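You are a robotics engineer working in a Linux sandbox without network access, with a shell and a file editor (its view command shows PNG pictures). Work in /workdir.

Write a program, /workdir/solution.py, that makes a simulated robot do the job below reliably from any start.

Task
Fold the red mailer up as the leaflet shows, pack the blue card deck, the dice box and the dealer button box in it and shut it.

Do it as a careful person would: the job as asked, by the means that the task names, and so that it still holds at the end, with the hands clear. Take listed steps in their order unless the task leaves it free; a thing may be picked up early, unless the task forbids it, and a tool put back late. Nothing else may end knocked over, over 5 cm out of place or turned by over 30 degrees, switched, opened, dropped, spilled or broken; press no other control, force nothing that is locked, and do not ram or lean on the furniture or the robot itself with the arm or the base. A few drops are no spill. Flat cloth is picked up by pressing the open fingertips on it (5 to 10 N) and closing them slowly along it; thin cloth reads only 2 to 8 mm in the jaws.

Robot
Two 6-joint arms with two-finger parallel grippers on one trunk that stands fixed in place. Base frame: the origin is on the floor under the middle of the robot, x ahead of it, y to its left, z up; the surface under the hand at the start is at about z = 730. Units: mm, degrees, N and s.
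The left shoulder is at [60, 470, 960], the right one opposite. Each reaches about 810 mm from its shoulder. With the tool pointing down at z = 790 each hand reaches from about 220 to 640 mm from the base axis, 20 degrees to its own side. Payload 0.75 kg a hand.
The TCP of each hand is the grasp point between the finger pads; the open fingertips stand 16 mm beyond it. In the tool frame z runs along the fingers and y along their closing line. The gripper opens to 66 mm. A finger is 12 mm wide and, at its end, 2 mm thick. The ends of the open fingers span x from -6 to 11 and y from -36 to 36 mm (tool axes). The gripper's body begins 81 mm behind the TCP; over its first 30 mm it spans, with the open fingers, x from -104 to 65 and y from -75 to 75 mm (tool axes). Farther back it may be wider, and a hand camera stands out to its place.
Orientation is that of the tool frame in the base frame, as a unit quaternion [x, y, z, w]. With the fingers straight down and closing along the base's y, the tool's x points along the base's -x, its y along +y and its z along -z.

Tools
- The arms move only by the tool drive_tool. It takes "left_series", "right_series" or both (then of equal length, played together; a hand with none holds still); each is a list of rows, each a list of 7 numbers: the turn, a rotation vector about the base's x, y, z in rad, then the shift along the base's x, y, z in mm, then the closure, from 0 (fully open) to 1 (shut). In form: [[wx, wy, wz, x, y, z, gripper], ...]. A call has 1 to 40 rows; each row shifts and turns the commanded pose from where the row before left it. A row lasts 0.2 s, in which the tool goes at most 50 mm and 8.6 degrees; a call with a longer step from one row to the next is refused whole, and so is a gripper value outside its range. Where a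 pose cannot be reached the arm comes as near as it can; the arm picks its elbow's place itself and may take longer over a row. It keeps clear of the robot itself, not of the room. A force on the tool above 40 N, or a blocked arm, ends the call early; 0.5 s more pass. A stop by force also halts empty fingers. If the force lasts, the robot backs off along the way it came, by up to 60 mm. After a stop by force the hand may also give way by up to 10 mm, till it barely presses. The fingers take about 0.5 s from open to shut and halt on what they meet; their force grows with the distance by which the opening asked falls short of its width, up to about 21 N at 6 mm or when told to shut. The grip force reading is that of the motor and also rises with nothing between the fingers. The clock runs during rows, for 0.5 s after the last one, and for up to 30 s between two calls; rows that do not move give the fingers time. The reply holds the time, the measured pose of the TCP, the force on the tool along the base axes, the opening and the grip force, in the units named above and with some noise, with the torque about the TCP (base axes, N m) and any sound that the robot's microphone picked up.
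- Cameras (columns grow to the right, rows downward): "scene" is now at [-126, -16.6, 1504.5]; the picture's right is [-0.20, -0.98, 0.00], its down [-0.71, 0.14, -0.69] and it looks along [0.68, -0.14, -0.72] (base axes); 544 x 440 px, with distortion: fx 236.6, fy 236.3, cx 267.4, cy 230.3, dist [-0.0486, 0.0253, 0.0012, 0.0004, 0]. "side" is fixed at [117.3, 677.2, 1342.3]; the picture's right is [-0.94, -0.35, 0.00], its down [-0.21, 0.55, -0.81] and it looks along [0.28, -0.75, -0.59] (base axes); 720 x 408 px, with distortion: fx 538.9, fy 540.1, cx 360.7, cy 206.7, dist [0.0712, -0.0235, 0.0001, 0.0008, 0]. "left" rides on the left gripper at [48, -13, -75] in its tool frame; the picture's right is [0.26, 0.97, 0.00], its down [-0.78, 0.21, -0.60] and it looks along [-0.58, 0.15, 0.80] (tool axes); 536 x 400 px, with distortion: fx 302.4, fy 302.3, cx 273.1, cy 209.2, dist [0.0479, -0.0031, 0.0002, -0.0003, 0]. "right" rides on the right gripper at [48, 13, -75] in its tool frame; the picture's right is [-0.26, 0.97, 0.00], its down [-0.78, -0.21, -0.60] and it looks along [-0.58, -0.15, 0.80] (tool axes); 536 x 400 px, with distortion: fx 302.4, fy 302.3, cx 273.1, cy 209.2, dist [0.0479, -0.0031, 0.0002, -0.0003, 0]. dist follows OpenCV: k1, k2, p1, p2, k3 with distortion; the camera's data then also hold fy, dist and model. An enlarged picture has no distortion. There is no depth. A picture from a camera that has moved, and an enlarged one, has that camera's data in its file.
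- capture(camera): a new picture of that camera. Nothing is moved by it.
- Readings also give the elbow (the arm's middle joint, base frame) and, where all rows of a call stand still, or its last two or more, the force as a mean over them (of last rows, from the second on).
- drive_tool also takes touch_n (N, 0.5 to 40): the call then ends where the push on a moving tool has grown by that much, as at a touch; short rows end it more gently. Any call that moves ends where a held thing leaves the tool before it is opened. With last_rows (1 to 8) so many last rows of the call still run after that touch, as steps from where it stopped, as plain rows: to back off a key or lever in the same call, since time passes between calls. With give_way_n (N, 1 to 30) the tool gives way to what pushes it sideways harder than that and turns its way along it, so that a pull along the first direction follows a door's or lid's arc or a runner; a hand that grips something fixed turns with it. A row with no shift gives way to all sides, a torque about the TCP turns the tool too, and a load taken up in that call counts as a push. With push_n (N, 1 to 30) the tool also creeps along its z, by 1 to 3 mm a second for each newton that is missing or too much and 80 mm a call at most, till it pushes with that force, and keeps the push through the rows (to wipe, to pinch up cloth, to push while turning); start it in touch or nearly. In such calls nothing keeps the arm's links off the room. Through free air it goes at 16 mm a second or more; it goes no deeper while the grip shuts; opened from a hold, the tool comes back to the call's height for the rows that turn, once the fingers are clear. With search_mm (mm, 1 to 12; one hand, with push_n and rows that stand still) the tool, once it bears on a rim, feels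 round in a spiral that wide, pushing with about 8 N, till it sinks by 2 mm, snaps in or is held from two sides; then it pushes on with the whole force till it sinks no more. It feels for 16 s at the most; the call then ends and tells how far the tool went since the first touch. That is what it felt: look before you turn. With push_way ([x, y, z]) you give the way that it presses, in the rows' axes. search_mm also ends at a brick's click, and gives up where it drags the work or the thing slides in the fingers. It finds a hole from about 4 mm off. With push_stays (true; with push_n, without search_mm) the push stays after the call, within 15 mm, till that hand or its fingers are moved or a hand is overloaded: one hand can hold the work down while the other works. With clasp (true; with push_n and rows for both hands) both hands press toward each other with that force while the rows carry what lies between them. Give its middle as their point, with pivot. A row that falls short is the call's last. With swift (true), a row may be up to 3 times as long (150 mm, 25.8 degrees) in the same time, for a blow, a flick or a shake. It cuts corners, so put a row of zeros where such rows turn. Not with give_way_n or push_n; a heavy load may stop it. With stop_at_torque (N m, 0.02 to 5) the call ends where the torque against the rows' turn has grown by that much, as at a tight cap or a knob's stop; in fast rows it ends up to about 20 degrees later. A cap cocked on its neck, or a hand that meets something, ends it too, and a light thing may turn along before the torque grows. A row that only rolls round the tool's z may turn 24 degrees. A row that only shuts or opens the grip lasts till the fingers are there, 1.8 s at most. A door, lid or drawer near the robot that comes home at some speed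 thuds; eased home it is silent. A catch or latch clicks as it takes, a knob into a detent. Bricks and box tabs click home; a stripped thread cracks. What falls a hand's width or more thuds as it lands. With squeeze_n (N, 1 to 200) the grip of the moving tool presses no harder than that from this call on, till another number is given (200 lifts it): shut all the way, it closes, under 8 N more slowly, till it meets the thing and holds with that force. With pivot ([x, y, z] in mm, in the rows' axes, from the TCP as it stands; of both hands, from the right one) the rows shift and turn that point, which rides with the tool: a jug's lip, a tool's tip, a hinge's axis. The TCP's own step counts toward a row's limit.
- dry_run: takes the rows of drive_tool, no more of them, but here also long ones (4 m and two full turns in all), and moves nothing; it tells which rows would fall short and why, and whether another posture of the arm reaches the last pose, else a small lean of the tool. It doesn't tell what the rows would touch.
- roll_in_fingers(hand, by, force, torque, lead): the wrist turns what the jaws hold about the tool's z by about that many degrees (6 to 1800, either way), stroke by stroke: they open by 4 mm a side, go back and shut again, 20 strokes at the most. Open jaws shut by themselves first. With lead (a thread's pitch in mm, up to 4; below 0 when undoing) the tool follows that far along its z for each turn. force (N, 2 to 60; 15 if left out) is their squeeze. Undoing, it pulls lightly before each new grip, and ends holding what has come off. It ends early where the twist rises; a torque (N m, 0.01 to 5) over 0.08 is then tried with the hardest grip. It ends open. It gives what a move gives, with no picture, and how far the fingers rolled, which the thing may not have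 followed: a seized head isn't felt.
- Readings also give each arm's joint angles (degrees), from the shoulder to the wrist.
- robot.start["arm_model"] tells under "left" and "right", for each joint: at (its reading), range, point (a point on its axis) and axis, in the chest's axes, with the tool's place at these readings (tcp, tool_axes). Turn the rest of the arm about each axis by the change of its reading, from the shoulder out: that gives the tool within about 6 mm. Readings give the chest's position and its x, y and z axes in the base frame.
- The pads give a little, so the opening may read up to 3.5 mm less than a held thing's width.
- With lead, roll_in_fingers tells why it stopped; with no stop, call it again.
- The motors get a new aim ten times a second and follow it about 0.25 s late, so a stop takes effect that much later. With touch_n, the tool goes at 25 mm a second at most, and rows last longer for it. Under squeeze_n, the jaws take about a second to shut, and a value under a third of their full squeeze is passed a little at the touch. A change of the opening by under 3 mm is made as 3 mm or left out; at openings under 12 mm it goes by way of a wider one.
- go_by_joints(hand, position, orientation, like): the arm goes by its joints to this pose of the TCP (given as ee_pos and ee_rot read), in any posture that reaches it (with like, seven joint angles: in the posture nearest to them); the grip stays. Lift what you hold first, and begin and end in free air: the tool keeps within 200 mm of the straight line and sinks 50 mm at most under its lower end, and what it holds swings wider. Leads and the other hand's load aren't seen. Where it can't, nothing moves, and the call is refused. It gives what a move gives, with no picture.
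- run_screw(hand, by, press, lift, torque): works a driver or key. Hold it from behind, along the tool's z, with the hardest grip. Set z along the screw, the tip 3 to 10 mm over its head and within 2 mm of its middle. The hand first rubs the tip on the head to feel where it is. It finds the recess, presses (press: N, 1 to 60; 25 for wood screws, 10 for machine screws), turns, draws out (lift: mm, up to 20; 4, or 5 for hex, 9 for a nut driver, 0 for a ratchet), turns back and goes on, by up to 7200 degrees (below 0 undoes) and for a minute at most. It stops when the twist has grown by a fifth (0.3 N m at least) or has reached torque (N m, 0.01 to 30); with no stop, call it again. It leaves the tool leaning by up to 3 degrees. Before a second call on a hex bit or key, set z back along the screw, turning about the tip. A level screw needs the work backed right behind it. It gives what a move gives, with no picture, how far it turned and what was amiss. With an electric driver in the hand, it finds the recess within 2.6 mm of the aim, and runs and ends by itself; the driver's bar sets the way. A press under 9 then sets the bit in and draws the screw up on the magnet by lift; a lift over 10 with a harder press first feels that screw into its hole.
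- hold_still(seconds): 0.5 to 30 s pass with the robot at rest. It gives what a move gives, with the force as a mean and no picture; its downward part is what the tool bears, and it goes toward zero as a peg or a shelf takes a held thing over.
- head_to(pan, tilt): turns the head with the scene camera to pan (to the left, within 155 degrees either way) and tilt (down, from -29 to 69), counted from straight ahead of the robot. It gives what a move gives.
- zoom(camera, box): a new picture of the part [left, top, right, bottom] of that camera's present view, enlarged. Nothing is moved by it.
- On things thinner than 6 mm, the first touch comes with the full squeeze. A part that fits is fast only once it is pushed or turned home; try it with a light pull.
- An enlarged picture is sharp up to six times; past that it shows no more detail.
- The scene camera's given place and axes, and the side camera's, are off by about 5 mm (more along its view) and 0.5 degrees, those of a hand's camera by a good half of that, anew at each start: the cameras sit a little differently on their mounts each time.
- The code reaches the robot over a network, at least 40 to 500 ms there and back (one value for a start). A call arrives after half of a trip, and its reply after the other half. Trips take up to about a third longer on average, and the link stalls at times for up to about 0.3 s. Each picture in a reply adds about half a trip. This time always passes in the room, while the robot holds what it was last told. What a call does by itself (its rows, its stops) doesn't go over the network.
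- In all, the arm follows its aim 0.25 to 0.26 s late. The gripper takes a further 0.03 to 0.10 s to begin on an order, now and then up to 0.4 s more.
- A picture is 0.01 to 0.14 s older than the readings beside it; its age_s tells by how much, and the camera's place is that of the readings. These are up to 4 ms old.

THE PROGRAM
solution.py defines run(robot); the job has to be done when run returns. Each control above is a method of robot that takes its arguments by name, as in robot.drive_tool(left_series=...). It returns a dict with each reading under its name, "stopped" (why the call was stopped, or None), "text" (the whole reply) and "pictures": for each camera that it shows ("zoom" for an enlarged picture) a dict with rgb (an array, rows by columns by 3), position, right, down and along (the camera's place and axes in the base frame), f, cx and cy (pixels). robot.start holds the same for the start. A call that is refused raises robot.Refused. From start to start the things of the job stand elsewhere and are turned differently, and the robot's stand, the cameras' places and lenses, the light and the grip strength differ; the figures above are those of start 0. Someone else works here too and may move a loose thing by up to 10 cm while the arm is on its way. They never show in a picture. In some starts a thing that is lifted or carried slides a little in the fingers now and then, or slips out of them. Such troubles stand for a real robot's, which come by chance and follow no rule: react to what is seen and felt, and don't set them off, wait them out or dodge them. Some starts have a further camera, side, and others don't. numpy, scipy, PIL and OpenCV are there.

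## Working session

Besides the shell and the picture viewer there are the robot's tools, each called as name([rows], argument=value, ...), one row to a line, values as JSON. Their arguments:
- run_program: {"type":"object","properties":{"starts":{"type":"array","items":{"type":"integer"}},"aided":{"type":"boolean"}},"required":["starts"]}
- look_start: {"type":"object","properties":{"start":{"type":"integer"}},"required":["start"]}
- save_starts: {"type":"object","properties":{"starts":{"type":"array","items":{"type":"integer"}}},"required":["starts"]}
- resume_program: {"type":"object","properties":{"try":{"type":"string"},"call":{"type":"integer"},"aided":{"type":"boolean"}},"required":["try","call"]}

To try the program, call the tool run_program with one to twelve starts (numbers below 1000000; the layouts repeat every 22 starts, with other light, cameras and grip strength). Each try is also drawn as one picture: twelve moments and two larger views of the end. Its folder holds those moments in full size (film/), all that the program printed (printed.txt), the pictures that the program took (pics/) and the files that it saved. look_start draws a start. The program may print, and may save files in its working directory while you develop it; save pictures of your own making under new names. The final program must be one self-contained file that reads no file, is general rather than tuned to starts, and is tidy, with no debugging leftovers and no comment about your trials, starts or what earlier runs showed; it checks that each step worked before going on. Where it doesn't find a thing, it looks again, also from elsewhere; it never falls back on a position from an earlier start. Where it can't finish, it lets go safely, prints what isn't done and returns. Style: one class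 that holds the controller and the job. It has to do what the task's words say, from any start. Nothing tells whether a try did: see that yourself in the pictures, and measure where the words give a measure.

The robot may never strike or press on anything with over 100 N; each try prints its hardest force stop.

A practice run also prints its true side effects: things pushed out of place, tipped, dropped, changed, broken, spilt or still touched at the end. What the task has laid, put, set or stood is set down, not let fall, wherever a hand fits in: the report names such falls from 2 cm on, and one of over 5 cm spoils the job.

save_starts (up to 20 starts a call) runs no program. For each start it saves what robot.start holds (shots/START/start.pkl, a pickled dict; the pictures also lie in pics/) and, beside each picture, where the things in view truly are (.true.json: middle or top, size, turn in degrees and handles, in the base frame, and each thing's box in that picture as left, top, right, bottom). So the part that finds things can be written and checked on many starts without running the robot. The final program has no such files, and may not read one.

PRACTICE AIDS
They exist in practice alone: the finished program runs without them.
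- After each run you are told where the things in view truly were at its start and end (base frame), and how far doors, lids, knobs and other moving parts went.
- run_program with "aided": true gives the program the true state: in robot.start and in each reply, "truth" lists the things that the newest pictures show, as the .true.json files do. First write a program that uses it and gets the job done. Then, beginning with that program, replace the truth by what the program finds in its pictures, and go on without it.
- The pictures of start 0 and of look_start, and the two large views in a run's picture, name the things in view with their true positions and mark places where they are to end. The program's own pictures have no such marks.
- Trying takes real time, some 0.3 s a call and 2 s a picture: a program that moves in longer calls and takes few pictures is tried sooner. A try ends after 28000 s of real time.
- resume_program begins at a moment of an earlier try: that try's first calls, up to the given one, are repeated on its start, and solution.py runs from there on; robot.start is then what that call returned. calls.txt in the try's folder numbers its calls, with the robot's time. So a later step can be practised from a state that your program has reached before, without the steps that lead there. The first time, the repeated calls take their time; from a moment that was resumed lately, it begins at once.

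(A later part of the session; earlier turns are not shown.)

View /tmp/a.png

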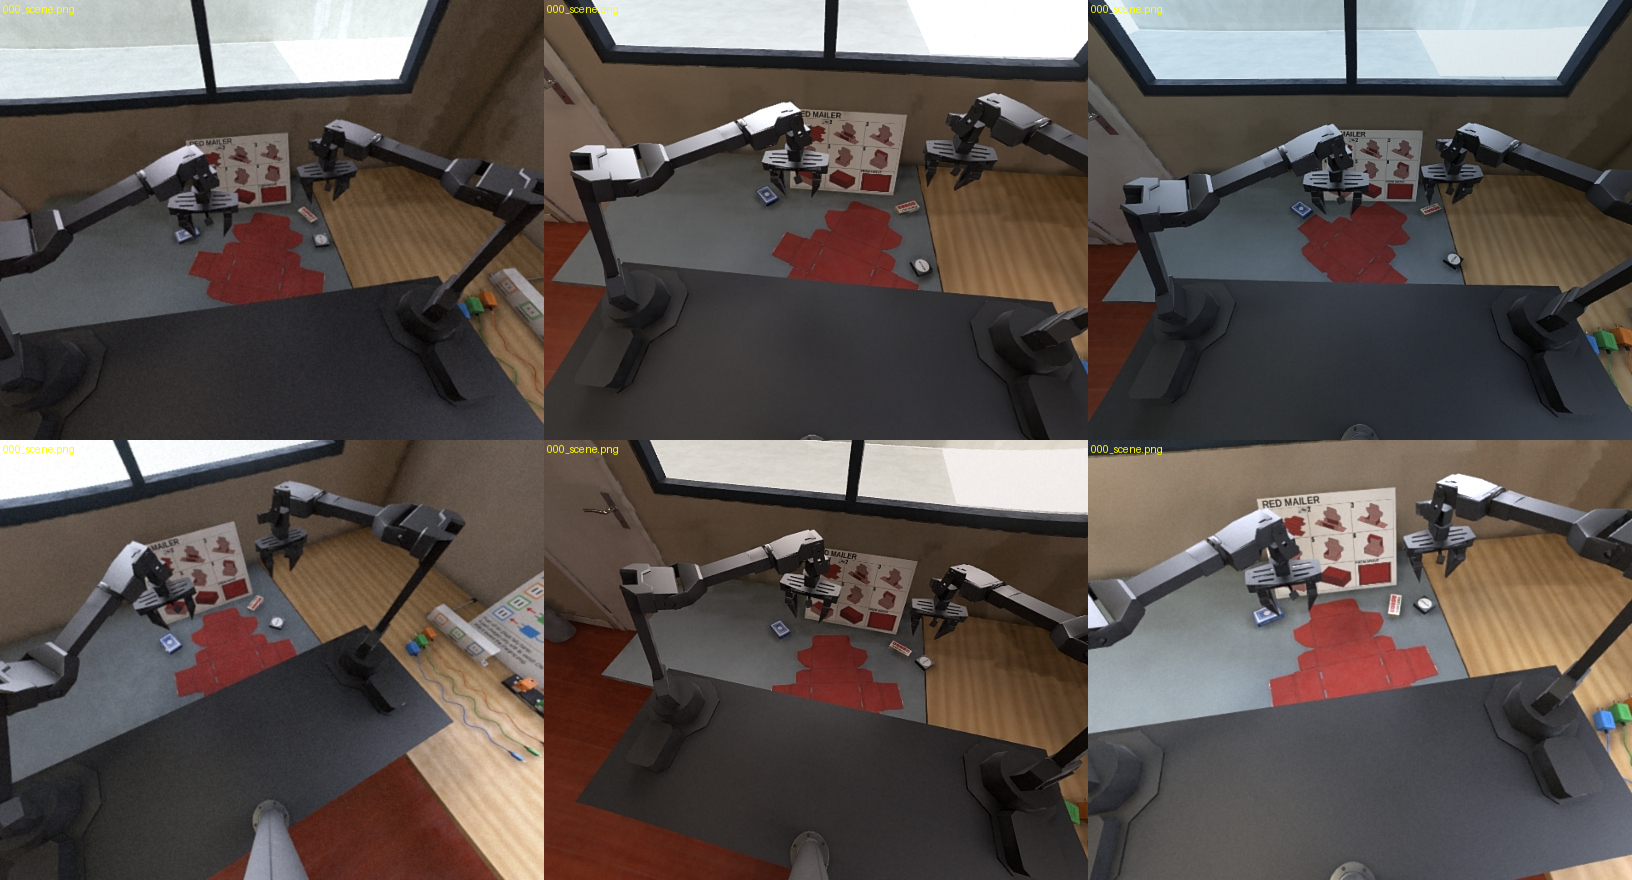

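```bash
cd /workdir; ls; wc -l core.py dev.py e12.py mock.py vis0.py ba.py
```

```text
ba.py
core.py
dev.py
e1.py
e10.py
e11.py
e12.py
e2.py
e3.py
e4.py
e5.py
e6.py
e7.py
e8.py
e9.py
kin.py
lib0.py
mock.py
mont.py
pics
runs
shots
solution.py
start0
vis0.py
  228 core.py
   71 dev.py
   24 e12.py
   66 mock.py
   43 vis0.py
   43 ba.py
  475 total
```

```bash
cd /workdir; cat core.py; cat dev.py; cat e12.py
```

```text
import pickle
import numpy as np
import cv2
from scipy.ndimage import map_coordinates
from scipy.optimize import least_squares
from scipy.spatial.transform import Rotation as Rot
np.set_printoptions(precision=1, suppress=True, linewidth=200)

SIDE = {'left': 1, 'right': -1}
UPPER, UPPER_BEND, FORE, HAND = np.hypot(300, 60), np.arctan2(60, 300), 300.0, 199.75
PLAY = np.radians([0.3, 0.7, 0.52, 0.22, 0.15, 0.45])
SAG = np.radians([0, 0.21, 0.14, 1.0, 0.3, 0])
GIVE = 1 / np.array([100.0, 265, 300, 100, 80, 20])
TABLE = 730.0


def unit(v):
    v = np.asarray(v, float)
    return v / np.linalg.norm(v)


def rot_z(a):
    c, s = np.cos(a), np.sin(a)
    return np.array([[c, -s, 0], [s, c, 0], [0, 0, 1]])


def rot_y(a):
    c, s = np.cos(a), np.sin(a)
    return np.array([[c, 0, s], [0, 1, 0], [-s, 0, c]])


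def rot_x(a):
    c, s = np.cos(a), np.sin(a)
    return np.array([[1, 0, 0], [0, c, -s], [0, s, c]])


def turn(vec):
    return cv2.Rodrigues(np.asarray(vec, float))[0]


def turn_of(R):
    return Rot.from_matrix(R).as_rotvec()


def frame(z, y):
    z = unit(z)
    y = unit(np.asarray(y, float) - z * np.dot(y, z))
    return np.column_stack([np.cross(y, z), y, z])


def chain(hand, q):
    s = -SIDE[hand]
    a = rot_z(s * q[0])
    f = a @ rot_y(q[1] + q[2])
    g = f @ rot_z(s * q[3])
    R = g @ rot_y(q[4]) @ rot_z(s * q[5])
    b = np.array([60.0, -470.0 * s, 960.0])
    e = b + (a @ rot_y(q[1] + UPPER_BEND))[:, 2] * UPPER
    w = e + f[:, 2] * FORE
    axes = np.array([[0, 0, s], a[:, 1], a[:, 1], s * f[:, 2], g[:, 1], s * R[:, 2]])
    return w + R[:, 2] * HAND, R, np.array([b, b, e, w, w, w]), axes


def forward(hand, q):
    return chain(hand, q)[:2]


def weight_torque(hand, q):
    p, R, at, axes = chain(hand, q)
    torque = np.zeros(6)
    for centre, mass, n in (((at[1] + at[2]) / 2, 0.9, 2), ((at[2] + at[3]) / 2, 0.7, 3), (p + R @ [-15, 0, -110], 0.7, 6)):
        arm = centre - at[:n]
        torque[:n] += (axes[:n, 0] * arm[:, 1] - axes[:n, 1] * arm[:, 0]) * mass * 9.81e-3
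    return torque


def inverse(hand, p, R, near=None):
    s = -SIDE[hand]
    w = p - R[:, 2] * HAND - [60.0, -470.0 * s, 960.0]
    heading, out = np.arctan2(w[1], w[0]), np.hypot(w[0], w[1])
    bend = np.arccos(np.clip((w @ w - UPPER ** 2 - FORE ** 2) / (2 * UPPER * FORE), -1, 1))
    lean = np.arctan2(out, w[2]) - np.arctan2(FORE * np.sin(bend), UPPER + FORE * np.cos(bend))
    M = (rot_z(heading) @ rot_y(lean + bend)).T @ R
    q = np.array([s * heading, lean - UPPER_BEND, bend + UPPER_BEND, s * np.arctan2(M[1, 2], M[0, 2]),
                  np.arccos(np.clip(M[2, 2], -1, 1)), s * np.arctan2(M[2, 1], -M[2, 0])])
    if near is None:
        return q
    other = q * [1, 1, 1, 1, -1, 1] - np.pi * np.sign(q) * [0, 0, 0, 1, 0, 1]
    return min((q, other), key=lambda x: np.abs(x - near).sum())


def blank_panels():
    """name: (parent, point on the crease, crease axis, outline), all in the flat blank's axes."""
    def both(half):
        return half + [(u, -v) for u, v in half[::-1]]
    panels = {
        'floor': (None, (0, 0), (0, 1), both([(-59, 98), (59, 98)])),
        'front': ('floor', (-59, 0), (0, 1), both([(-126, 95), (-59, 95)])),
        'back': ('floor', (59, 0), (0, -1), both([(59, 95), (127, 95)])),
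        'lid': ('back', (127, 0), (0, -1), both([(127, 87), (241.5, 87)])),
        'tuck': ('lid', (241.5, 0), (0, -1), both([(241.5, 82.5), (283, 82.5), (293, 80), (300.5, 72.5), (303, 62.5)]))}
    ear = [(61.5, 95), (62.5, 146), (67, 151), (109, 151), (123.5, 126), (124, 95)]
    for hand, s in SIDE.items():
        for name, parent, crease, outline in (
                ('front ear', 'front', 95, [(-u, v) for u, v in ear]),
                ('back ear', 'back', 95, ear),
                ('wing', 'lid', 87, [(128.5, 87), (131, 98), (137, 110), (146, 122.5), (161, 135.5), (177.5, 145), (212.5, 145), (234, 87)]),
                ('outer', 'floor', 98, [(-60, 98), (-60, 166), (60, 166), (60, 98)]),
                ('top', hand + ' outer', 166, [(-56, 166), (-56, 173), (56, 173), (56, 166)]),
                ('inner', hand + ' top', 173, [(-56, 173), (-53.3, 239.7), (53.3, 239.7), (56, 173)])):
            panels[hand + ' ' + name] = (parent, (0, s * crease), (s, 0), [(u, s * v) for u, v in outline])
    return panels


PANELS = blank_panels()


def fold(angles):
    """Each panel's turn and shift in the box's axes, for crease angles in degrees."""
    placed = {}
    for name, (parent, point, axis, _) in PANELS.items():
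        R0, p0 = placed[parent] if parent else (np.eye(3), np.array([0, 0, 1.5]))
        R = turn(np.radians(angles.get(name, 0)) * np.array([*axis, 0.0]))
        point = np.array([*point, 0.0])
        placed[name] = R0 @ R, p0 + R0 @ (point - R @ point)
    return placed


class Core:
    def __init__(self, robot):
        self.robot = robot
        self.now = robot.start
        self.log = []
        self.offset = {h: np.zeros(6) for h in SIDE}
        self.flex = {h: np.zeros(6) for h in SIDE}
        self.shift = {h: np.zeros(3) for h in SIDE}
        self.press = {h: np.zeros(3) for h in SIDE}
        self.way = {h: np.zeros(6) for h in SIDE}
        self.grip = {h: 1 - self.now[h + '_gripper_width'] / 66 for h in SIDE}
        self.command, self.aim, self.wish = {}, {}, {}
        for h in SIDE:
            self.resync(h)

    def joints(self, hand):
        return np.radians(np.delete(self.now[hand + '_joint angles'], 2))

    def true_joints(self, hand, q):
        return q + self.offset[hand] - self.flex[hand] * weight_torque(hand, q)

    def pose(self, hand):
        p, R = forward(hand, self.true_joints(hand, self.joints(hand)))
        return p + self.shift[hand], R

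    def resync(self, hand):
        q = self.joints(hand)
        self.command[hand] = forward(hand, q + SAG * weight_torque(hand, q))
        self.aim[hand], self.wish[hand] = self.pose(hand), q
        self.way[hand] = np.zeros(6)

    def steps(self, hand, path, speed, spin):
        p, R = self.aim[hand]
        g, f = self.grip[hand], self.press[hand]
        out = []
        for p1, R1, g1, f1 in path:
            g1 = g if g1 is None else g1
            f1 = np.array([0.0, 0.0, -f1]) if np.isscalar(f1) else np.asarray(f1, float)
            q, q1 = inverse(hand, p, R), inverse(hand, p1, R1)
            w = turn_of(R1 @ R.T)
            wide = np.degrees(np.linalg.norm(w)) > 35 or abs(q1[5] - q[5]) > np.pi
            swing = np.degrees(max(np.linalg.norm(w), wide * abs(q1[5] - q[5]) * 1.2))
            n = int(np.ceil(max(np.linalg.norm(p1 - p) / speed, swing / spin, np.linalg.norm(f1 - f) / 5, 1)))
            for k in np.arange(1, n + 1) / n:
                out.append((p + (p1 - p) * k, forward(hand, q + (q1 - q) * k)[1] if wide else turn(w * k) @ R, g1, f + (f1 - f) * k))
            p, R, g, f = p1, R1, g1, f1
        return out

    def rows(self, hand, steps):
        rows = []
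        for p, R, g, f in steps:
            q = inverse(hand, p - self.shift[hand], R)
            load = weight_torque(hand, q)
            _, _, at, axes = chain(hand, q)
            push = np.cross(axes, p + R[:, 2] * 16 - at) @ f / 1000
            q = q - self.offset[hand] + self.flex[hand] * load
            self.way[hand] = np.clip(self.way[hand] + (q - self.wish[hand]) / np.radians(0.1), -1, 1)
            cp, cR = forward(hand, q + SAG * load + PLAY * self.way[hand] + GIVE * push)
            self.press[hand] = f
            w, d = turn_of(cR @ self.command[hand][1].T), cp - self.command[hand][0]
            w, d = w / max(1, np.linalg.norm(w) / 0.149), d / max(1, np.linalg.norm(d) / 49.5)
            rows.append([float(x) for x in (*w, *d, np.clip(g, 0, 1))])
            self.command[hand] = self.command[hand][0] + d, turn(w) @ self.command[hand][1]
            self.wish[hand], self.aim[hand], self.grip[hand] = q, (p, R), g
        return rows

    def move(self, speed=25, spin=6, free=False, rest=0, left=None, right=None, **options):
        steps = {h: self.steps(h, path, speed, spin) for h, path in (('left', left), ('right', right)) if path}
        n = max(len(s) for s in steps.values()) + rest
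        for i in range(0, n, 40):
            series = {h + '_series': self.rows(h, (s + s[-1:] * n)[i:min(n, i + 40)]) for h, s in steps.items()}
            self.now = self.robot.drive_tool(**series, **options)
            self.log.append(('move', series, {h: (self.aim[h], self.command[h]) for h in steps}, {k: v for k, v in self.now.items() if k != 'pictures'}))
            extra = [l for l in self.now['text'].split('\n') if l.strip() and not l.startswith(('clock', 'left_', 'right_', 'chest', 'head pan', 'stops so far')) and 'joints allow' not in l]
            if extra:
                print('  !!', extra)
            if self.now['stopped'] or 'out of reach' in self.now['text']:
                for h in steps:
                    self.resync(h)
                return False
        if free:
            for h in steps:
                self.learn(h)
        return True

    def learn(self, hand):
        q = self.joints(hand)
        miss = q - self.wish[hand]
        qc = inverse(hand, *self.command[hand], q)
        self.command[hand] = forward(hand, qc + miss * np.abs(self.way[hand]))
        self.wish[hand] = q

    def goto(self, tol=2.0, tries=2, **kw):
        ok = self.move(free=True, **kw)
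        for _ in range(tries):
            off = {h: [(*self.aim[h], None, 0)] for h in SIDE if kw.get(h) and np.linalg.norm(self.pose(h)[0] - self.aim[h][0]) > tol}
            if not ok or not off:
                break
            ok = self.move(free=True, rest=1, **off)
        return ok

SHORT={'left back ear':'LBE','left front ear':'LFE','right back ear':'RBE','right front ear':'RFE','left outer wall':'LO','left wall top':'LT','left inner wall':'LI','right outer wall':'RO','right wall top':'RT','right inner wall':'RI','back wall':'B','front wall':'F','lid':'LID','tuck flap':'TK','left lid wing':'LW','right lid wing':'RW'}
class Dev(Core):
    def state(s,ignore=(),**k):
        if (type(s.robot).__name__=='Mock'): s.robot.set(s,{a.replace('_',' '):b for a,b in k.items()},ignore)
    def truth_box(s,c=None):
        if (type(s.robot).__name__=='Mock'):
            if c: s.c=np.array([*c,TABLE]); s.M=np.eye(3)
            return
        t=[t for t in s.now['truth'] if t['name']=='red mailer'][0]
        s.c=np.array([*t['centre'][:2],TABLE]); s.M=rot_z(np.radians(t['yaw']+90))
    def cal0(s):
        s.offset={'left':np.radians([-0.52,-0.57,0.76,1.56,-0.71,0.23]),'right':np.radians([0.89,-0.01,0.54,-2.2,-1.59,-1.43])}
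        s.flex={'left':np.radians([0,.04,-.11,-.29,-.26,.33]),'right':np.radians([0,-.03,-.08,-.08,-.19,0])}
        s.shift={'left':np.array([-1.3,2.35,-1.95]),'right':np.array([-2.9,0,-.5])}
        for h in SIDE: s.resync(h)
    def at(s,uvw,z,y,g=1,tip=(0,0,16),f=0):
        R=s.M@frame(z,y); return s.c+s.M@np.asarray(uvw,float)-R@np.asarray(tip,float),R,g,(f if np.isscalar(f) else s.M@np.asarray(f,float))
    def spot(s,panel,angles,pt):
        R,p=fold(angles)[panel]; return R@np.asarray(pt,float)+p
    def on(s,panel,angles,pt,z,y,g=1,tip=(0,0,16),f=0):
        R,p=fold(angles)[panel]; return s.at(R@np.asarray(pt,float)+p,R@np.asarray(z,float),R@np.asarray(y,float),g,tip,f)
    def st(s,tag='',h=None,tip=(0,0,16),r=None):
        if (type(s.robot).__name__=='Mock'): return s.robot.report(tag)
        r=r or s.now; T=r['truth']; m=[t for t in T if t['name']=='red mailer']
        a={SHORT[t['name'][11:]]:round(t['now'],1) for t in T if t['name'][11:] in SHORT}
        o=f"{tag:10s} t={s.now['clock']:.0f} "
        if m: o+=f"box {m[0]['centre']} {m[0]['yaw']+90:.0f} tilt {m[0]['tilt']} "
        for k in ([h] if isinstance(h,str) else h or []):
            p,R=s.pose(k); o+=f"{k[0]}:{s.M.T@(p+R@np.array(tip,float)-s.c)} F{s.M.T@np.array(s.now[k+'_wrist_force'])} w{s.now[k+'_gripper_width']:.0f} "
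        print(o,' '.join(f'{k}={v}' for k,v in sorted(a.items()) if v), '')
    def shot(s,cam='scene',uvw=(0,0,40),size=220):
        if (type(s.robot).__name__=='Mock'): return
        if cam in SIDE:
            r=s.robot.capture(camera=cam)
        else:
            if not hasattr(s,'cams'): s.cams={}
            if cam not in s.cams: s.cams[cam]=s.robot.capture(camera=cam)['pictures'][cam]
            p=s.cams[cam]; d=s.c+s.M@np.array(uvw,float)-p['position']; k=p['f']/(d@p['along'])
            x=p['cx']+k*d@p['right']; y=p['cy']+k*d@p['down']; w=k*size; hh=w*p['rgb'].shape[0]/p['rgb'].shape[1]
            r=s.robot.zoom(camera=cam,box=[float(x-w),float(y-hh),float(x+w),float(y+hh)])
        s.log.append(('pic',cam,list(r['pictures'].values())[0],r.get('truth'),{k:v for k,v in s.now.items() if k not in('pictures','truth')}))
        if 'truth' in r: s.now=dict(s.now,truth=r['truth'])
        return r
    def save(s):
        if not (type(s.robot).__name__=='Mock'): pickle.dump(s.log,open('log.pkl','wb'))
def lean(tilt,az):
    t,a=np.radians([tilt,az]); return np.array([np.sin(t)*np.cos(a),np.sin(t)*np.sin(a),-np.cos(t)])
def level(tilt,az):
    a=np.radians(az); return lean(tilt,az),(-np.sin(a),np.cos(a),0)

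def hold(s,h,uv,f=15,o=None,high=100):
    o=o or (lean(14,-80*SIDE[h]),(-SIDE[h],0,0)); A=lambda w,f=0:s.at((*uv,w),*o,g=1,f=f)
    s.goto(**{h:[A(high)]}); s.goto(**{h:[A(15)]})
    s.move(**{h:[A(4),A(3,f)]},speed=5); s.st('hold',h)
def edge_lift(s,h,panel,pt,out,steps,tilt=8,push=10,down=3,ysign=1,angles={},hinge=None,high=40,follow=0,gap=7,g=0,yaw=0,speed=2.5,mix=None):
    hinge=hinge or panel; out=np.array([*out,0.]); t=np.radians(tilt)
    z=-out*np.sin(t)-[0,0,np.cos(t)]; y=-out*ysign; tip=(0,-33*(1-g)*ysign if g<1 else 2*ysign,16); e=np.array([*pt,0.])
    z=turn(out*np.radians(yaw))@z
    A=lambda p,f=0,T=np.eye(3):s.at(p,T@z,T@y,g,tip,f); up=np.array([0,0,1.])
    s.goto(**{h:[A(e+out*gap+up*high)]}); s.goto(**{h:[A(e+out*gap+up*8)]},tol=1.2)
    gap-=1
    s.move(**{h:[A(e+out*gap+up*.5),A(e+out*gap+up*.5,down),A(e+up*.5,down),A(e-out+up*.5,-out*push-up*down)]},speed=2.5,rest=1); s.st('in',h,tip)
    a0=0
    for a1 in steps:
        path=[]
        for a in np.linspace(a0,a1,4)[1:]:
            R,p=fold({**angles,**(mix(a) if mix else {hinge:a})})[panel]; T=turn(turn_of(R)*follow); path.append(A(R@(e-out-up)+p,-R@out*push,T))
        s.move(**{h:path},speed=speed); s.st(f'lift{a1}',h,tip); a0=a1
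    q=R@(e+out*4)+p
    s.move(**{h:[A(q,0,T),A([*(e+out*7)[:2],q[2]],0,T)]},speed=6); s.st('rel',h,tip)
def side_lift(s,h,panel,pt,out,steps,mix,tilt=8,push=7,down=8,ysign=1,follow=0,g=0,pre=0,speed=4):
    out=np.array([*out,0.]); t=np.radians(tilt); up=np.array([0,0,1.]); e=np.array([*pt,0.])
    T0=turn(out*np.radians(pre)); z=T0@(-out*np.sin(t)-up*np.cos(t)); y=-out*ysign; tip=(0,-33*(1-g)*ysign,16)
    lift=up*6*abs(np.sin(np.radians(pre)))
    A=lambda p,f=0,T=np.eye(3):s.at(p+lift,T@z,T@y,g,tip,f)
    s.goto(**{h:[A(e+out*7+up*40)]}); s.goto(**{h:[A(e+out*7+up*8)]})
    s.move(**{h:[A(e+out*5+up*.5),A(e+out*5,down),A(e,-out*3-up*down),A(e-out,-out*push-up*down)]},speed=2.5,rest=1); s.st('in',h,tip)
    a0=0
    for a1 in steps:
        path=[]
        for a in np.linspace(a0,a1,4)[1:]:
            R,p=fold(mix(a))[panel]; T=turn(turn_of(R)*follow); path.append(A(R@(e-out-up*1.5)+p,-out*push,T))
        s.move(**{h:path},speed=speed); s.st(f'lift{a1}',h,tip); a0=a1
    s.move(**{h:[A(R@(e+out*10)+p,0,T)]},speed=6); s.st('rel',h,tip)
def run(robot):
    s=Dev(robot); s.cal0(); s.truth_box((312,-46)); robot.head_to(pan=0,tilt=58)
    h='right'
    s.move(right=[s.at((90,-220,200),lean(0,90),(0,1,0),0)])
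    hold(s,'left',(35,0),26); s.truth_box(); s.state()
    s.goto(right=[s.at((30,-200,80),lean(0,90),(1,0,0),0)]); s.shot('right')
    side_lift(s,h,'right inner',(55,-200),(1,0),(5,10,15,20,25,30),lambda a:{'right outer':a,'right top':a*.3,'right inner':a*.3},ysign=-1,follow=.4); s.truth_box()
    s.goto(right=[s.at((80,-180,120),lean(0,90),(1,0,0),0),s.at((230,-90,80),lean(15,0),(0,1,0),0)]); s.shot('right')
    side_lift(s,h,'tuck',(253,-82.5),(0,-1),(4,8,14,20,26,32),lambda a:{'back':a,'lid':a*.7,'tuck':a*.1},pre=15,follow=.3,g=.3,tilt=10,push=6); s.shot('right')
    s.save()
```

View /workdir/start0/pics/000_side.png

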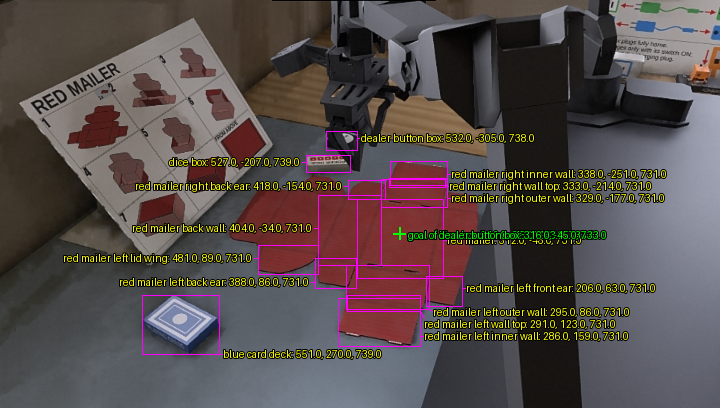

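```bash
cd /workdir; cat mock.py; cat vis0.py; cat ba.py; ls runs; ls runs/001*/pics runs/002*/pics 2>/dev/null | head -40; ls pics
```

```text
"""Offline run of solution.py with an ideal robot: reports joint margins and clearances."""
import sys,pickle,importlib.util,itertools,numpy as np,cv2
from scipy.spatial import cKDTree
spec=importlib.util.spec_from_file_location('sol','solution.py'); S=importlib.util.module_from_spec(spec); spec.loader.exec_module(S)
def loft(secs,step=5):
    out=[]
    for a,b in zip(secs[:-1],secs[1:]):
        a,b=np.array(a,float),np.array(b,float)
        for t in np.linspace(0,1,int(abs(b[0]-a[0])/step)+2):
            z,x0,x1,y0,y1=a+(b-a)*t; xs=np.linspace(x0,x1,int((x1-x0)/step)+2); ys=np.linspace(y0,y1,int((y1-y0)/step)+2)
            out+=[(x,y,z) for x in xs for y in ys if t in(0,1) or x in(x0,x1) or y in(y0,y1)]
    return np.array(out)
FING=loft([(16,-5,7,0,2),(-42,-27,27,0,24),(-78,-22,22,0,24)],4)
PARTS={'rail':loft([(-78,-26,26,-75,75),(-97,-26,26,-75,75)],6),'d405':loft([(-88,-104,-62,-21,21),(-125,-100,-55,-21,21)],6),'cam':loft([(-68,28,64,-24,24),(-92,28,64,-24,24)],6),'wrist':loft([(-97,-55,22,-25,25),(-150,-30,22,-25,25),(-225,-25,25,-30,30)],8)}
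def cloud(g):
    o=33*(1-g); return dict(PARTS,fP=FING+[0,o,0],fM=FING*[1,-1,1]-[0,o,0])
MAPS={}
for n,(_,_,_,o) in S.PANELS.items():
    m=np.ones((700,700),'u1'); cv2.fillPoly(m,[np.round(np.array(o)[:,::-1]+350).astype('i4')],0); MAPS[n]=cv2.distanceTransform(m,cv2.DIST_L2,5)
LIM=np.array([[-175,175],[-104,70],[2,178],[-175,175],[-105,126],[-175,175]])
class Mock:
    mock=True
    class Refused(Exception): pass
    def __init__(s,start=0):
        s.start=pickle.load(open(f'shots/{start}/start.pkl','rb')); s.q={h:np.radians(np.delete(s.start[h+'_joint angles'],2)) for h in S.SIDE}
        s.job=None; s.acc={}; s.angles=None; s.t=0; s.g={h:0 for h in S.SIDE}; s.aims={h:[] for h in S.SIDE}
        rows=S.Core.rows
        def spy(job,h,steps):
            s.job=job; s.aims[h]=steps; return rows(job,h,steps)
        S.Core.rows=spy; s.cur={h:S.forward(h,s.q[h]) for h in S.SIDE}
    def set(s,job,angles,ignore): s.angles=angles; s.ignore=ignore
    def note(s,k,v,lim):
        if v<lim: s.acc[k]=min(s.acc.get(k,1e9),v)
    def drive_tool(s,left_series=None,right_series=None,**k):
        ser={h:r for h,r in(('left',left_series),('right',right_series)) if r}; n=len(list(ser.values())[0]); s.t+=n*.2+1
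        for i in range(n):
            for h in ser:
                p,R,g,f=s.aims[h][i]; s.cur[h]=p,R; s.g[h]=g
                q=S.inverse(h,p,R,s.q[h]); d=np.degrees(q); s.note(h[0]+':jump',-np.abs(np.degrees(q-s.q[h])).max(),-25); s.q[h]=q
                s.note(h[0]+':q5',abs(d[4]),22); s.note(h[0]+':bend',d[2]-11.3,30)
                for j in range(6): s.note(f'{h[0]}:lim{j+1}',min(d[j]-LIM[j,0],LIM[j,1]-d[j]),8)
            W={h:{k:P@s.cur[h][1].T+s.cur[h][0] for k,P in cloud(s.g[h]).items()} for h in S.SIDE}
            if np.linalg.norm(s.cur['left'][0]-s.cur['right'][0])<330:
                s.note('hands',cKDTree(np.vstack(list(W['left'].values()))[::2]).query(np.vstack(list(W['right'].values()))[::3],distance_upper_bound=50)[0].min(),40)
            for h in ser:
                for k,P in W[h].items():
                    s.note(f'{h[0]}:{k}-plate',np.hypot(np.maximum(P[:,0]-177,0),np.maximum(P[:,2]-808,0)).min(),20)
                    if k in PARTS: s.note(f'{h[0]}:{k}-table',P[:,2].min()-730,25)
                    else: s.note(f'{h[0]}:finger-table',P[P[:,2].argmin(),2]-730,-4)
                    if s.angles is not None and P[:,2].min()<1000:
                        L=(P-s.job.c)@s.job.M
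                        for name,(R,p) in S.fold(s.angles).items():
                            if name in s.ignore or name=='floor' or (k not in PARTS and abs(R[2,2]-1)<1e-6 and p[2]<2): continue
                            X=(L-p)@R; ij=np.clip(np.round(X[:,:2]+350).astype(int),0,699)
                            s.note(f'{h[0]}:{k}-{name}',np.hypot(MAPS[name][ij[:,0],ij[:,1]],X[:,2]).min()-1.5,7)
        return s.reply()
    def reply(s):
        r=dict(s.start,text='',stopped=None,clock=s.t)
        for h in S.SIDE:
            q=s.job.wish[h] if s.job else s.q[h]; r[h+'_joint angles']=list(np.insert(np.degrees(q),2,0)); r[h+'_gripper_width']=66*(1-s.g[h])
        return r
    def head_to(s,**k): return s.reply()
    def hold_still(s,**k): return s.reply()
    def report(s,tag):
        print(f'{tag:10s}',' '.join(h[0]+str(np.degrees(s.q[h]).round().astype(int).tolist()).replace(' ','') for h in S.SIDE),' '.join(f'{k}={v:.0f}' for k,v in s.acc.items())); s.acc={}
if __name__=='__main__': S.run(Mock(int(sys.argv[1]) if len(sys.argv)>1 else 0))
import numpy as np,cv2
from scipy.spatial.transform import Rotation as Rot
from scipy.ndimage import map_coordinates
from scipy.optimize import least_squares
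def proj(p,P,pos=None,M=None):
    if M is None: M=np.array([p['right'],p['down'],p['along']]); pos=p['position']
    d=(P-pos)@M.T; z=np.maximum(d[...,2],1); x=d[...,0]/z; y=d[...,1]/z
    if 'dist' in p:
        k1,k2,p1,p2,k3=p['dist']; r=np.minimum(x*x+y*y,2.5); f=1+k1*r+k2*r*r
        x,y=x*f+2*p1*x*y+p2*(r+2*x*x),y*f+p1*(r+2*y*y)+2*p2*x*y
    return np.stack([p['cx']+p['f']*x,p['cy']+p.get('fy',p['f'])*y],-1)
SEG=[[(300.5,0),(300.5,62),(298,72),(290.5,79.3),(280.5,82),(244,82)],[(232,89),(211,144),(176,144),(160,134),(145,121),(136,108)],[(123,105),(123,125),(110,148),(68,148)],[(59,152),(59,165)],[(55.5,168),(53,238),(42,238)],[(20,238),(-20,238)],[(-42,238),(-53,238),(-55.5,168)],[(-59,165),(-59,152)],[(-68,148),(-110,148),(-123,125),(-123,98)],[(-126,94),(-126,12)]]
def outline(step=4):
    P=[];N=[]
    for s in SEG:
        for a,b in zip(s[:-1],s[1:]):
            a=np.array(a,float);b=np.array(b,float);L=np.linalg.norm(b-a);n=max(1,int(L/step));t=(b-a)/L
            for f in (np.arange(n)+.5)/n:
                for sg in(1,-1): P.append((a+f*(b-a))*[1,sg]); N.append(np.array([t[1],-t[0]])*[1,sg])
    return np.array(P),np.array(N)
def redness(rgb):
    f=rgb.astype('f4'); return (f[...,0]-(f[...,1]+f[...,2])/2)/(f.sum(2)/3+25)
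def fitcam(p,c,a,verbose=False):
    P,N=outline(); Rm=np.array([[np.cos(a),-np.sin(a),0],[np.sin(a),np.cos(a),0],[0,0,1]])
    W=np.c_[P,np.zeros(len(P))]@Rm.T+[c[0],c[1],733]; Nw=np.c_[N,np.zeros(len(N))]@Rm.T
    W[((p['position']-W)*Nw).sum(1)>0,2]=730
    red=redness(p['rgb']); gray=p['rgb'].astype('f4').mean(2); H,Wd=red.shape
    M0=np.array([p['right'],p['down'],p['along']]); x=np.zeros(6)
    cam=lambda x:(p['position']+x[:3],M0@Rot.from_rotvec(x[3:]/300).as_matrix().T)
    for rad in(22,14,8,4,3,3):
        uv=proj(p,W,*cam(x)); t=proj(p,W+np.cross([0,0,1],Nw),*cam(x))-uv; n=np.c_[t[:,1],-t[:,0]]; n/=np.linalg.norm(n,axis=1)[:,None]+1e-9
        n*=np.sign(((proj(p,W+Nw,*cam(x))-uv)*n).sum(1))[:,None]
        s=np.arange(-rad-3,rad+3.01,.5); S=uv[:,None]+s[None,:,None]*n[:,None]
        pr=map_coordinates(red,[S[...,1],S[...,0]],order=1,cval=np.nan); g=map_coordinates(gray,[S[...,1],S[...,0]],order=1)
        d=(pr[:,:-6]-pr[:,6:]); d=np.nan_to_num(d); d[g[:,6:]<.75*g[:,:-6]]=0
        k=d.argmax(1); i=np.arange(len(k)); ok=(d[i,k]>.3)&(k>0)&(k<d.shape[1]-1)
        kk=np.clip(k,1,d.shape[1]-2); a0,b0,c0=d[i,kk-1],d[i,kk],d[i,kk+1]
        off=s[kk+3]+.5*np.clip(.5*(a0-c0)/(a0-2*b0+c0-1e-9),-1,1)
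        T=uv+off[:,None]*n
        if ok.sum()<30: return None
        r=least_squares(lambda x:np.r_[((proj(p,W[ok],*cam(x))-T[ok])*n[ok]).sum(1),x*.03],x,loss='cauchy',f_scale=rad/5); x=r.x
    e=r.fun[:-6]
    return cam(x),(np.abs(e)<1).sum(),np.median(np.abs(e)),x,np.sqrt(np.diag(np.linalg.inv(r.jac.T@r.jac)))
import pickle,numpy as np,sys,cv2,time
sys.path.insert(0,'.')
import vis0
from vis0 import proj,redness,fitcam
from core import *
np.set_printoptions(precision=2,suppress=True,linewidth=200)
SEG=vis0.SEG
SEG[2]=[(123,105),(123,125),(110,150),(68,150)]
P0,N0=vis0.outline(4)
def match(p,pos,M,W,Nw,rad=3):
    red=redness(p['rgb']); gray=p['rgb'].astype('f4').mean(2)
    uv=proj(p,W,pos,M); t=proj(p,W+np.cross([0,0,1],Nw),pos,M)-uv; n=np.c_[t[:,1],-t[:,0]]; n/=np.linalg.norm(n,axis=1)[:,None]+1e-9
    n*=np.sign(((proj(p,W+Nw,pos,M)-uv)*n).sum(1))[:,None]
    s=np.arange(-rad-3,rad+3.01,.5); S=uv[:,None]+s[None,:,None]*n[:,None]
    pr=map_coordinates(red,[S[...,1],S[...,0]],order=1,cval=np.nan); g=map_coordinates(gray,[S[...,1],S[...,0]],order=1)
    d=np.nan_to_num(pr[:,:-6]-pr[:,6:]); d[g[:,6:]<.75*g[:,:-6]]=0
    k=d.argmax(1); i=np.arange(len(k)); ok=(d[i,k]>.3)&(k>0)&(k<d.shape[1]-1)
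    kk=np.clip(k,1,d.shape[1]-2); a0,b0,c0=d[i,kk-1],d[i,kk],d[i,kk+1]
    off=s[kk+3]+.5*np.clip(.5*(a0-c0)/(a0-2*b0+c0-1e-9),-1,1)
    return ok,uv+off[:,None]*n,n
RES=[]
for run,c,a in(('004_start0',(312.2,-45.6),7.3),('004_start5',(291,-51),-.9)):
  log=pickle.load(open(f'runs/{run}/log.pkl','rb')); a=np.radians(a); Rm=rot_z(a)
  for h in SIDE:
    D=[]
    for l in log:
        if l[0]=='cap' and l[1]==h:
            f=fitcam(l[2],c,a)
            if f is None or f[1]<60 or f[2]>.6: continue
            p=l[2]; Nw=np.c_[N0,0*N0[:,0]]@Rm.T; W=np.c_[P0,0*P0[:,0]]@Rm.T+[*c,733]; W[((p['position']-W)*Nw).sum(1)>0,2]=730
            ok,T,n=match(p,*f[0],W,Nw); q=np.radians(np.delete(l[4][h+'_joint angles'],2))
            tp=np.array(l[4][h+'_ee_pos']); tR=Rot.from_quat(l[4][h+'_ee_rot']).as_matrix()
            D.append((p,W[ok],Nw[ok],T[ok],n[ok],q,weight_torque(h,q),tR.T@(p['position']-tp),np.array([p['right'],p['down'],p['along']])@tR,np.nonzero(ok)[0]))
    def res(x,sep=False):
        out=[]
        for p,W,Nw,T,n,q,g,cp,cM,_ in D:
            tp,tR=forward(h,q+np.radians(x[:6]-x[6:12]*g)); tp=tp+x[18:21]
            W=(W-[*c,0])*[1+x[21]/100,1+x[21]/100,1]+[*c,0]+Nw*x[22]
            out.append(((proj(p,W,tp+tR@(cp+x[12:15]),cM@turn(np.radians(x[15:18]))@tR.T)-T)*n).sum(1))
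        if sep: return out
        return np.r_[np.concatenate(out)*.3,x[:6]/2,x[6:12]/[1,.5,.5,1,1,1],x[12:15]/2,x[15:18]/.3,x[18:21]/.7]
    x=np.zeros(23); r=least_squares(res,x,loss='soft_l1',f_scale=.5,max_nfev=30); x=r.x
    print(run,h,len(D),'off',x[:6],'flex',x[6:12],'\n   cam',x[12:18],'base',x[18:21],'scale,grow',x[21:],'\n   rms',np.array([np.median(np.abs(o)) for o in res(x,True)]).round(1))
002_start0
003_start0
004_start0
004_start5
005_start0
006_start0
007_start0
008_start0
009_start0
010_start0
011_start0
012_start0
013_start0
014_start0
015_start0
016_start0
017_start0
runs/002_start0/pics:
000_left.json
000_left.png
000_right.json
000_right.png
000_scene.json
000_scene.png
000_side.json
000_side.png
003_scene.json
003_scene.png
004_zoom.json
004_zoom.png
005_zoom.json
005_zoom.png
006_zoom.json
006_zoom.png
007_zoom.json
007_zoom.png
008_zoom.json
008_zoom.png
009_zoom.json
009_zoom.png
010_zoom.json
010_zoom.png
011_zoom.json
011_zoom.png
```

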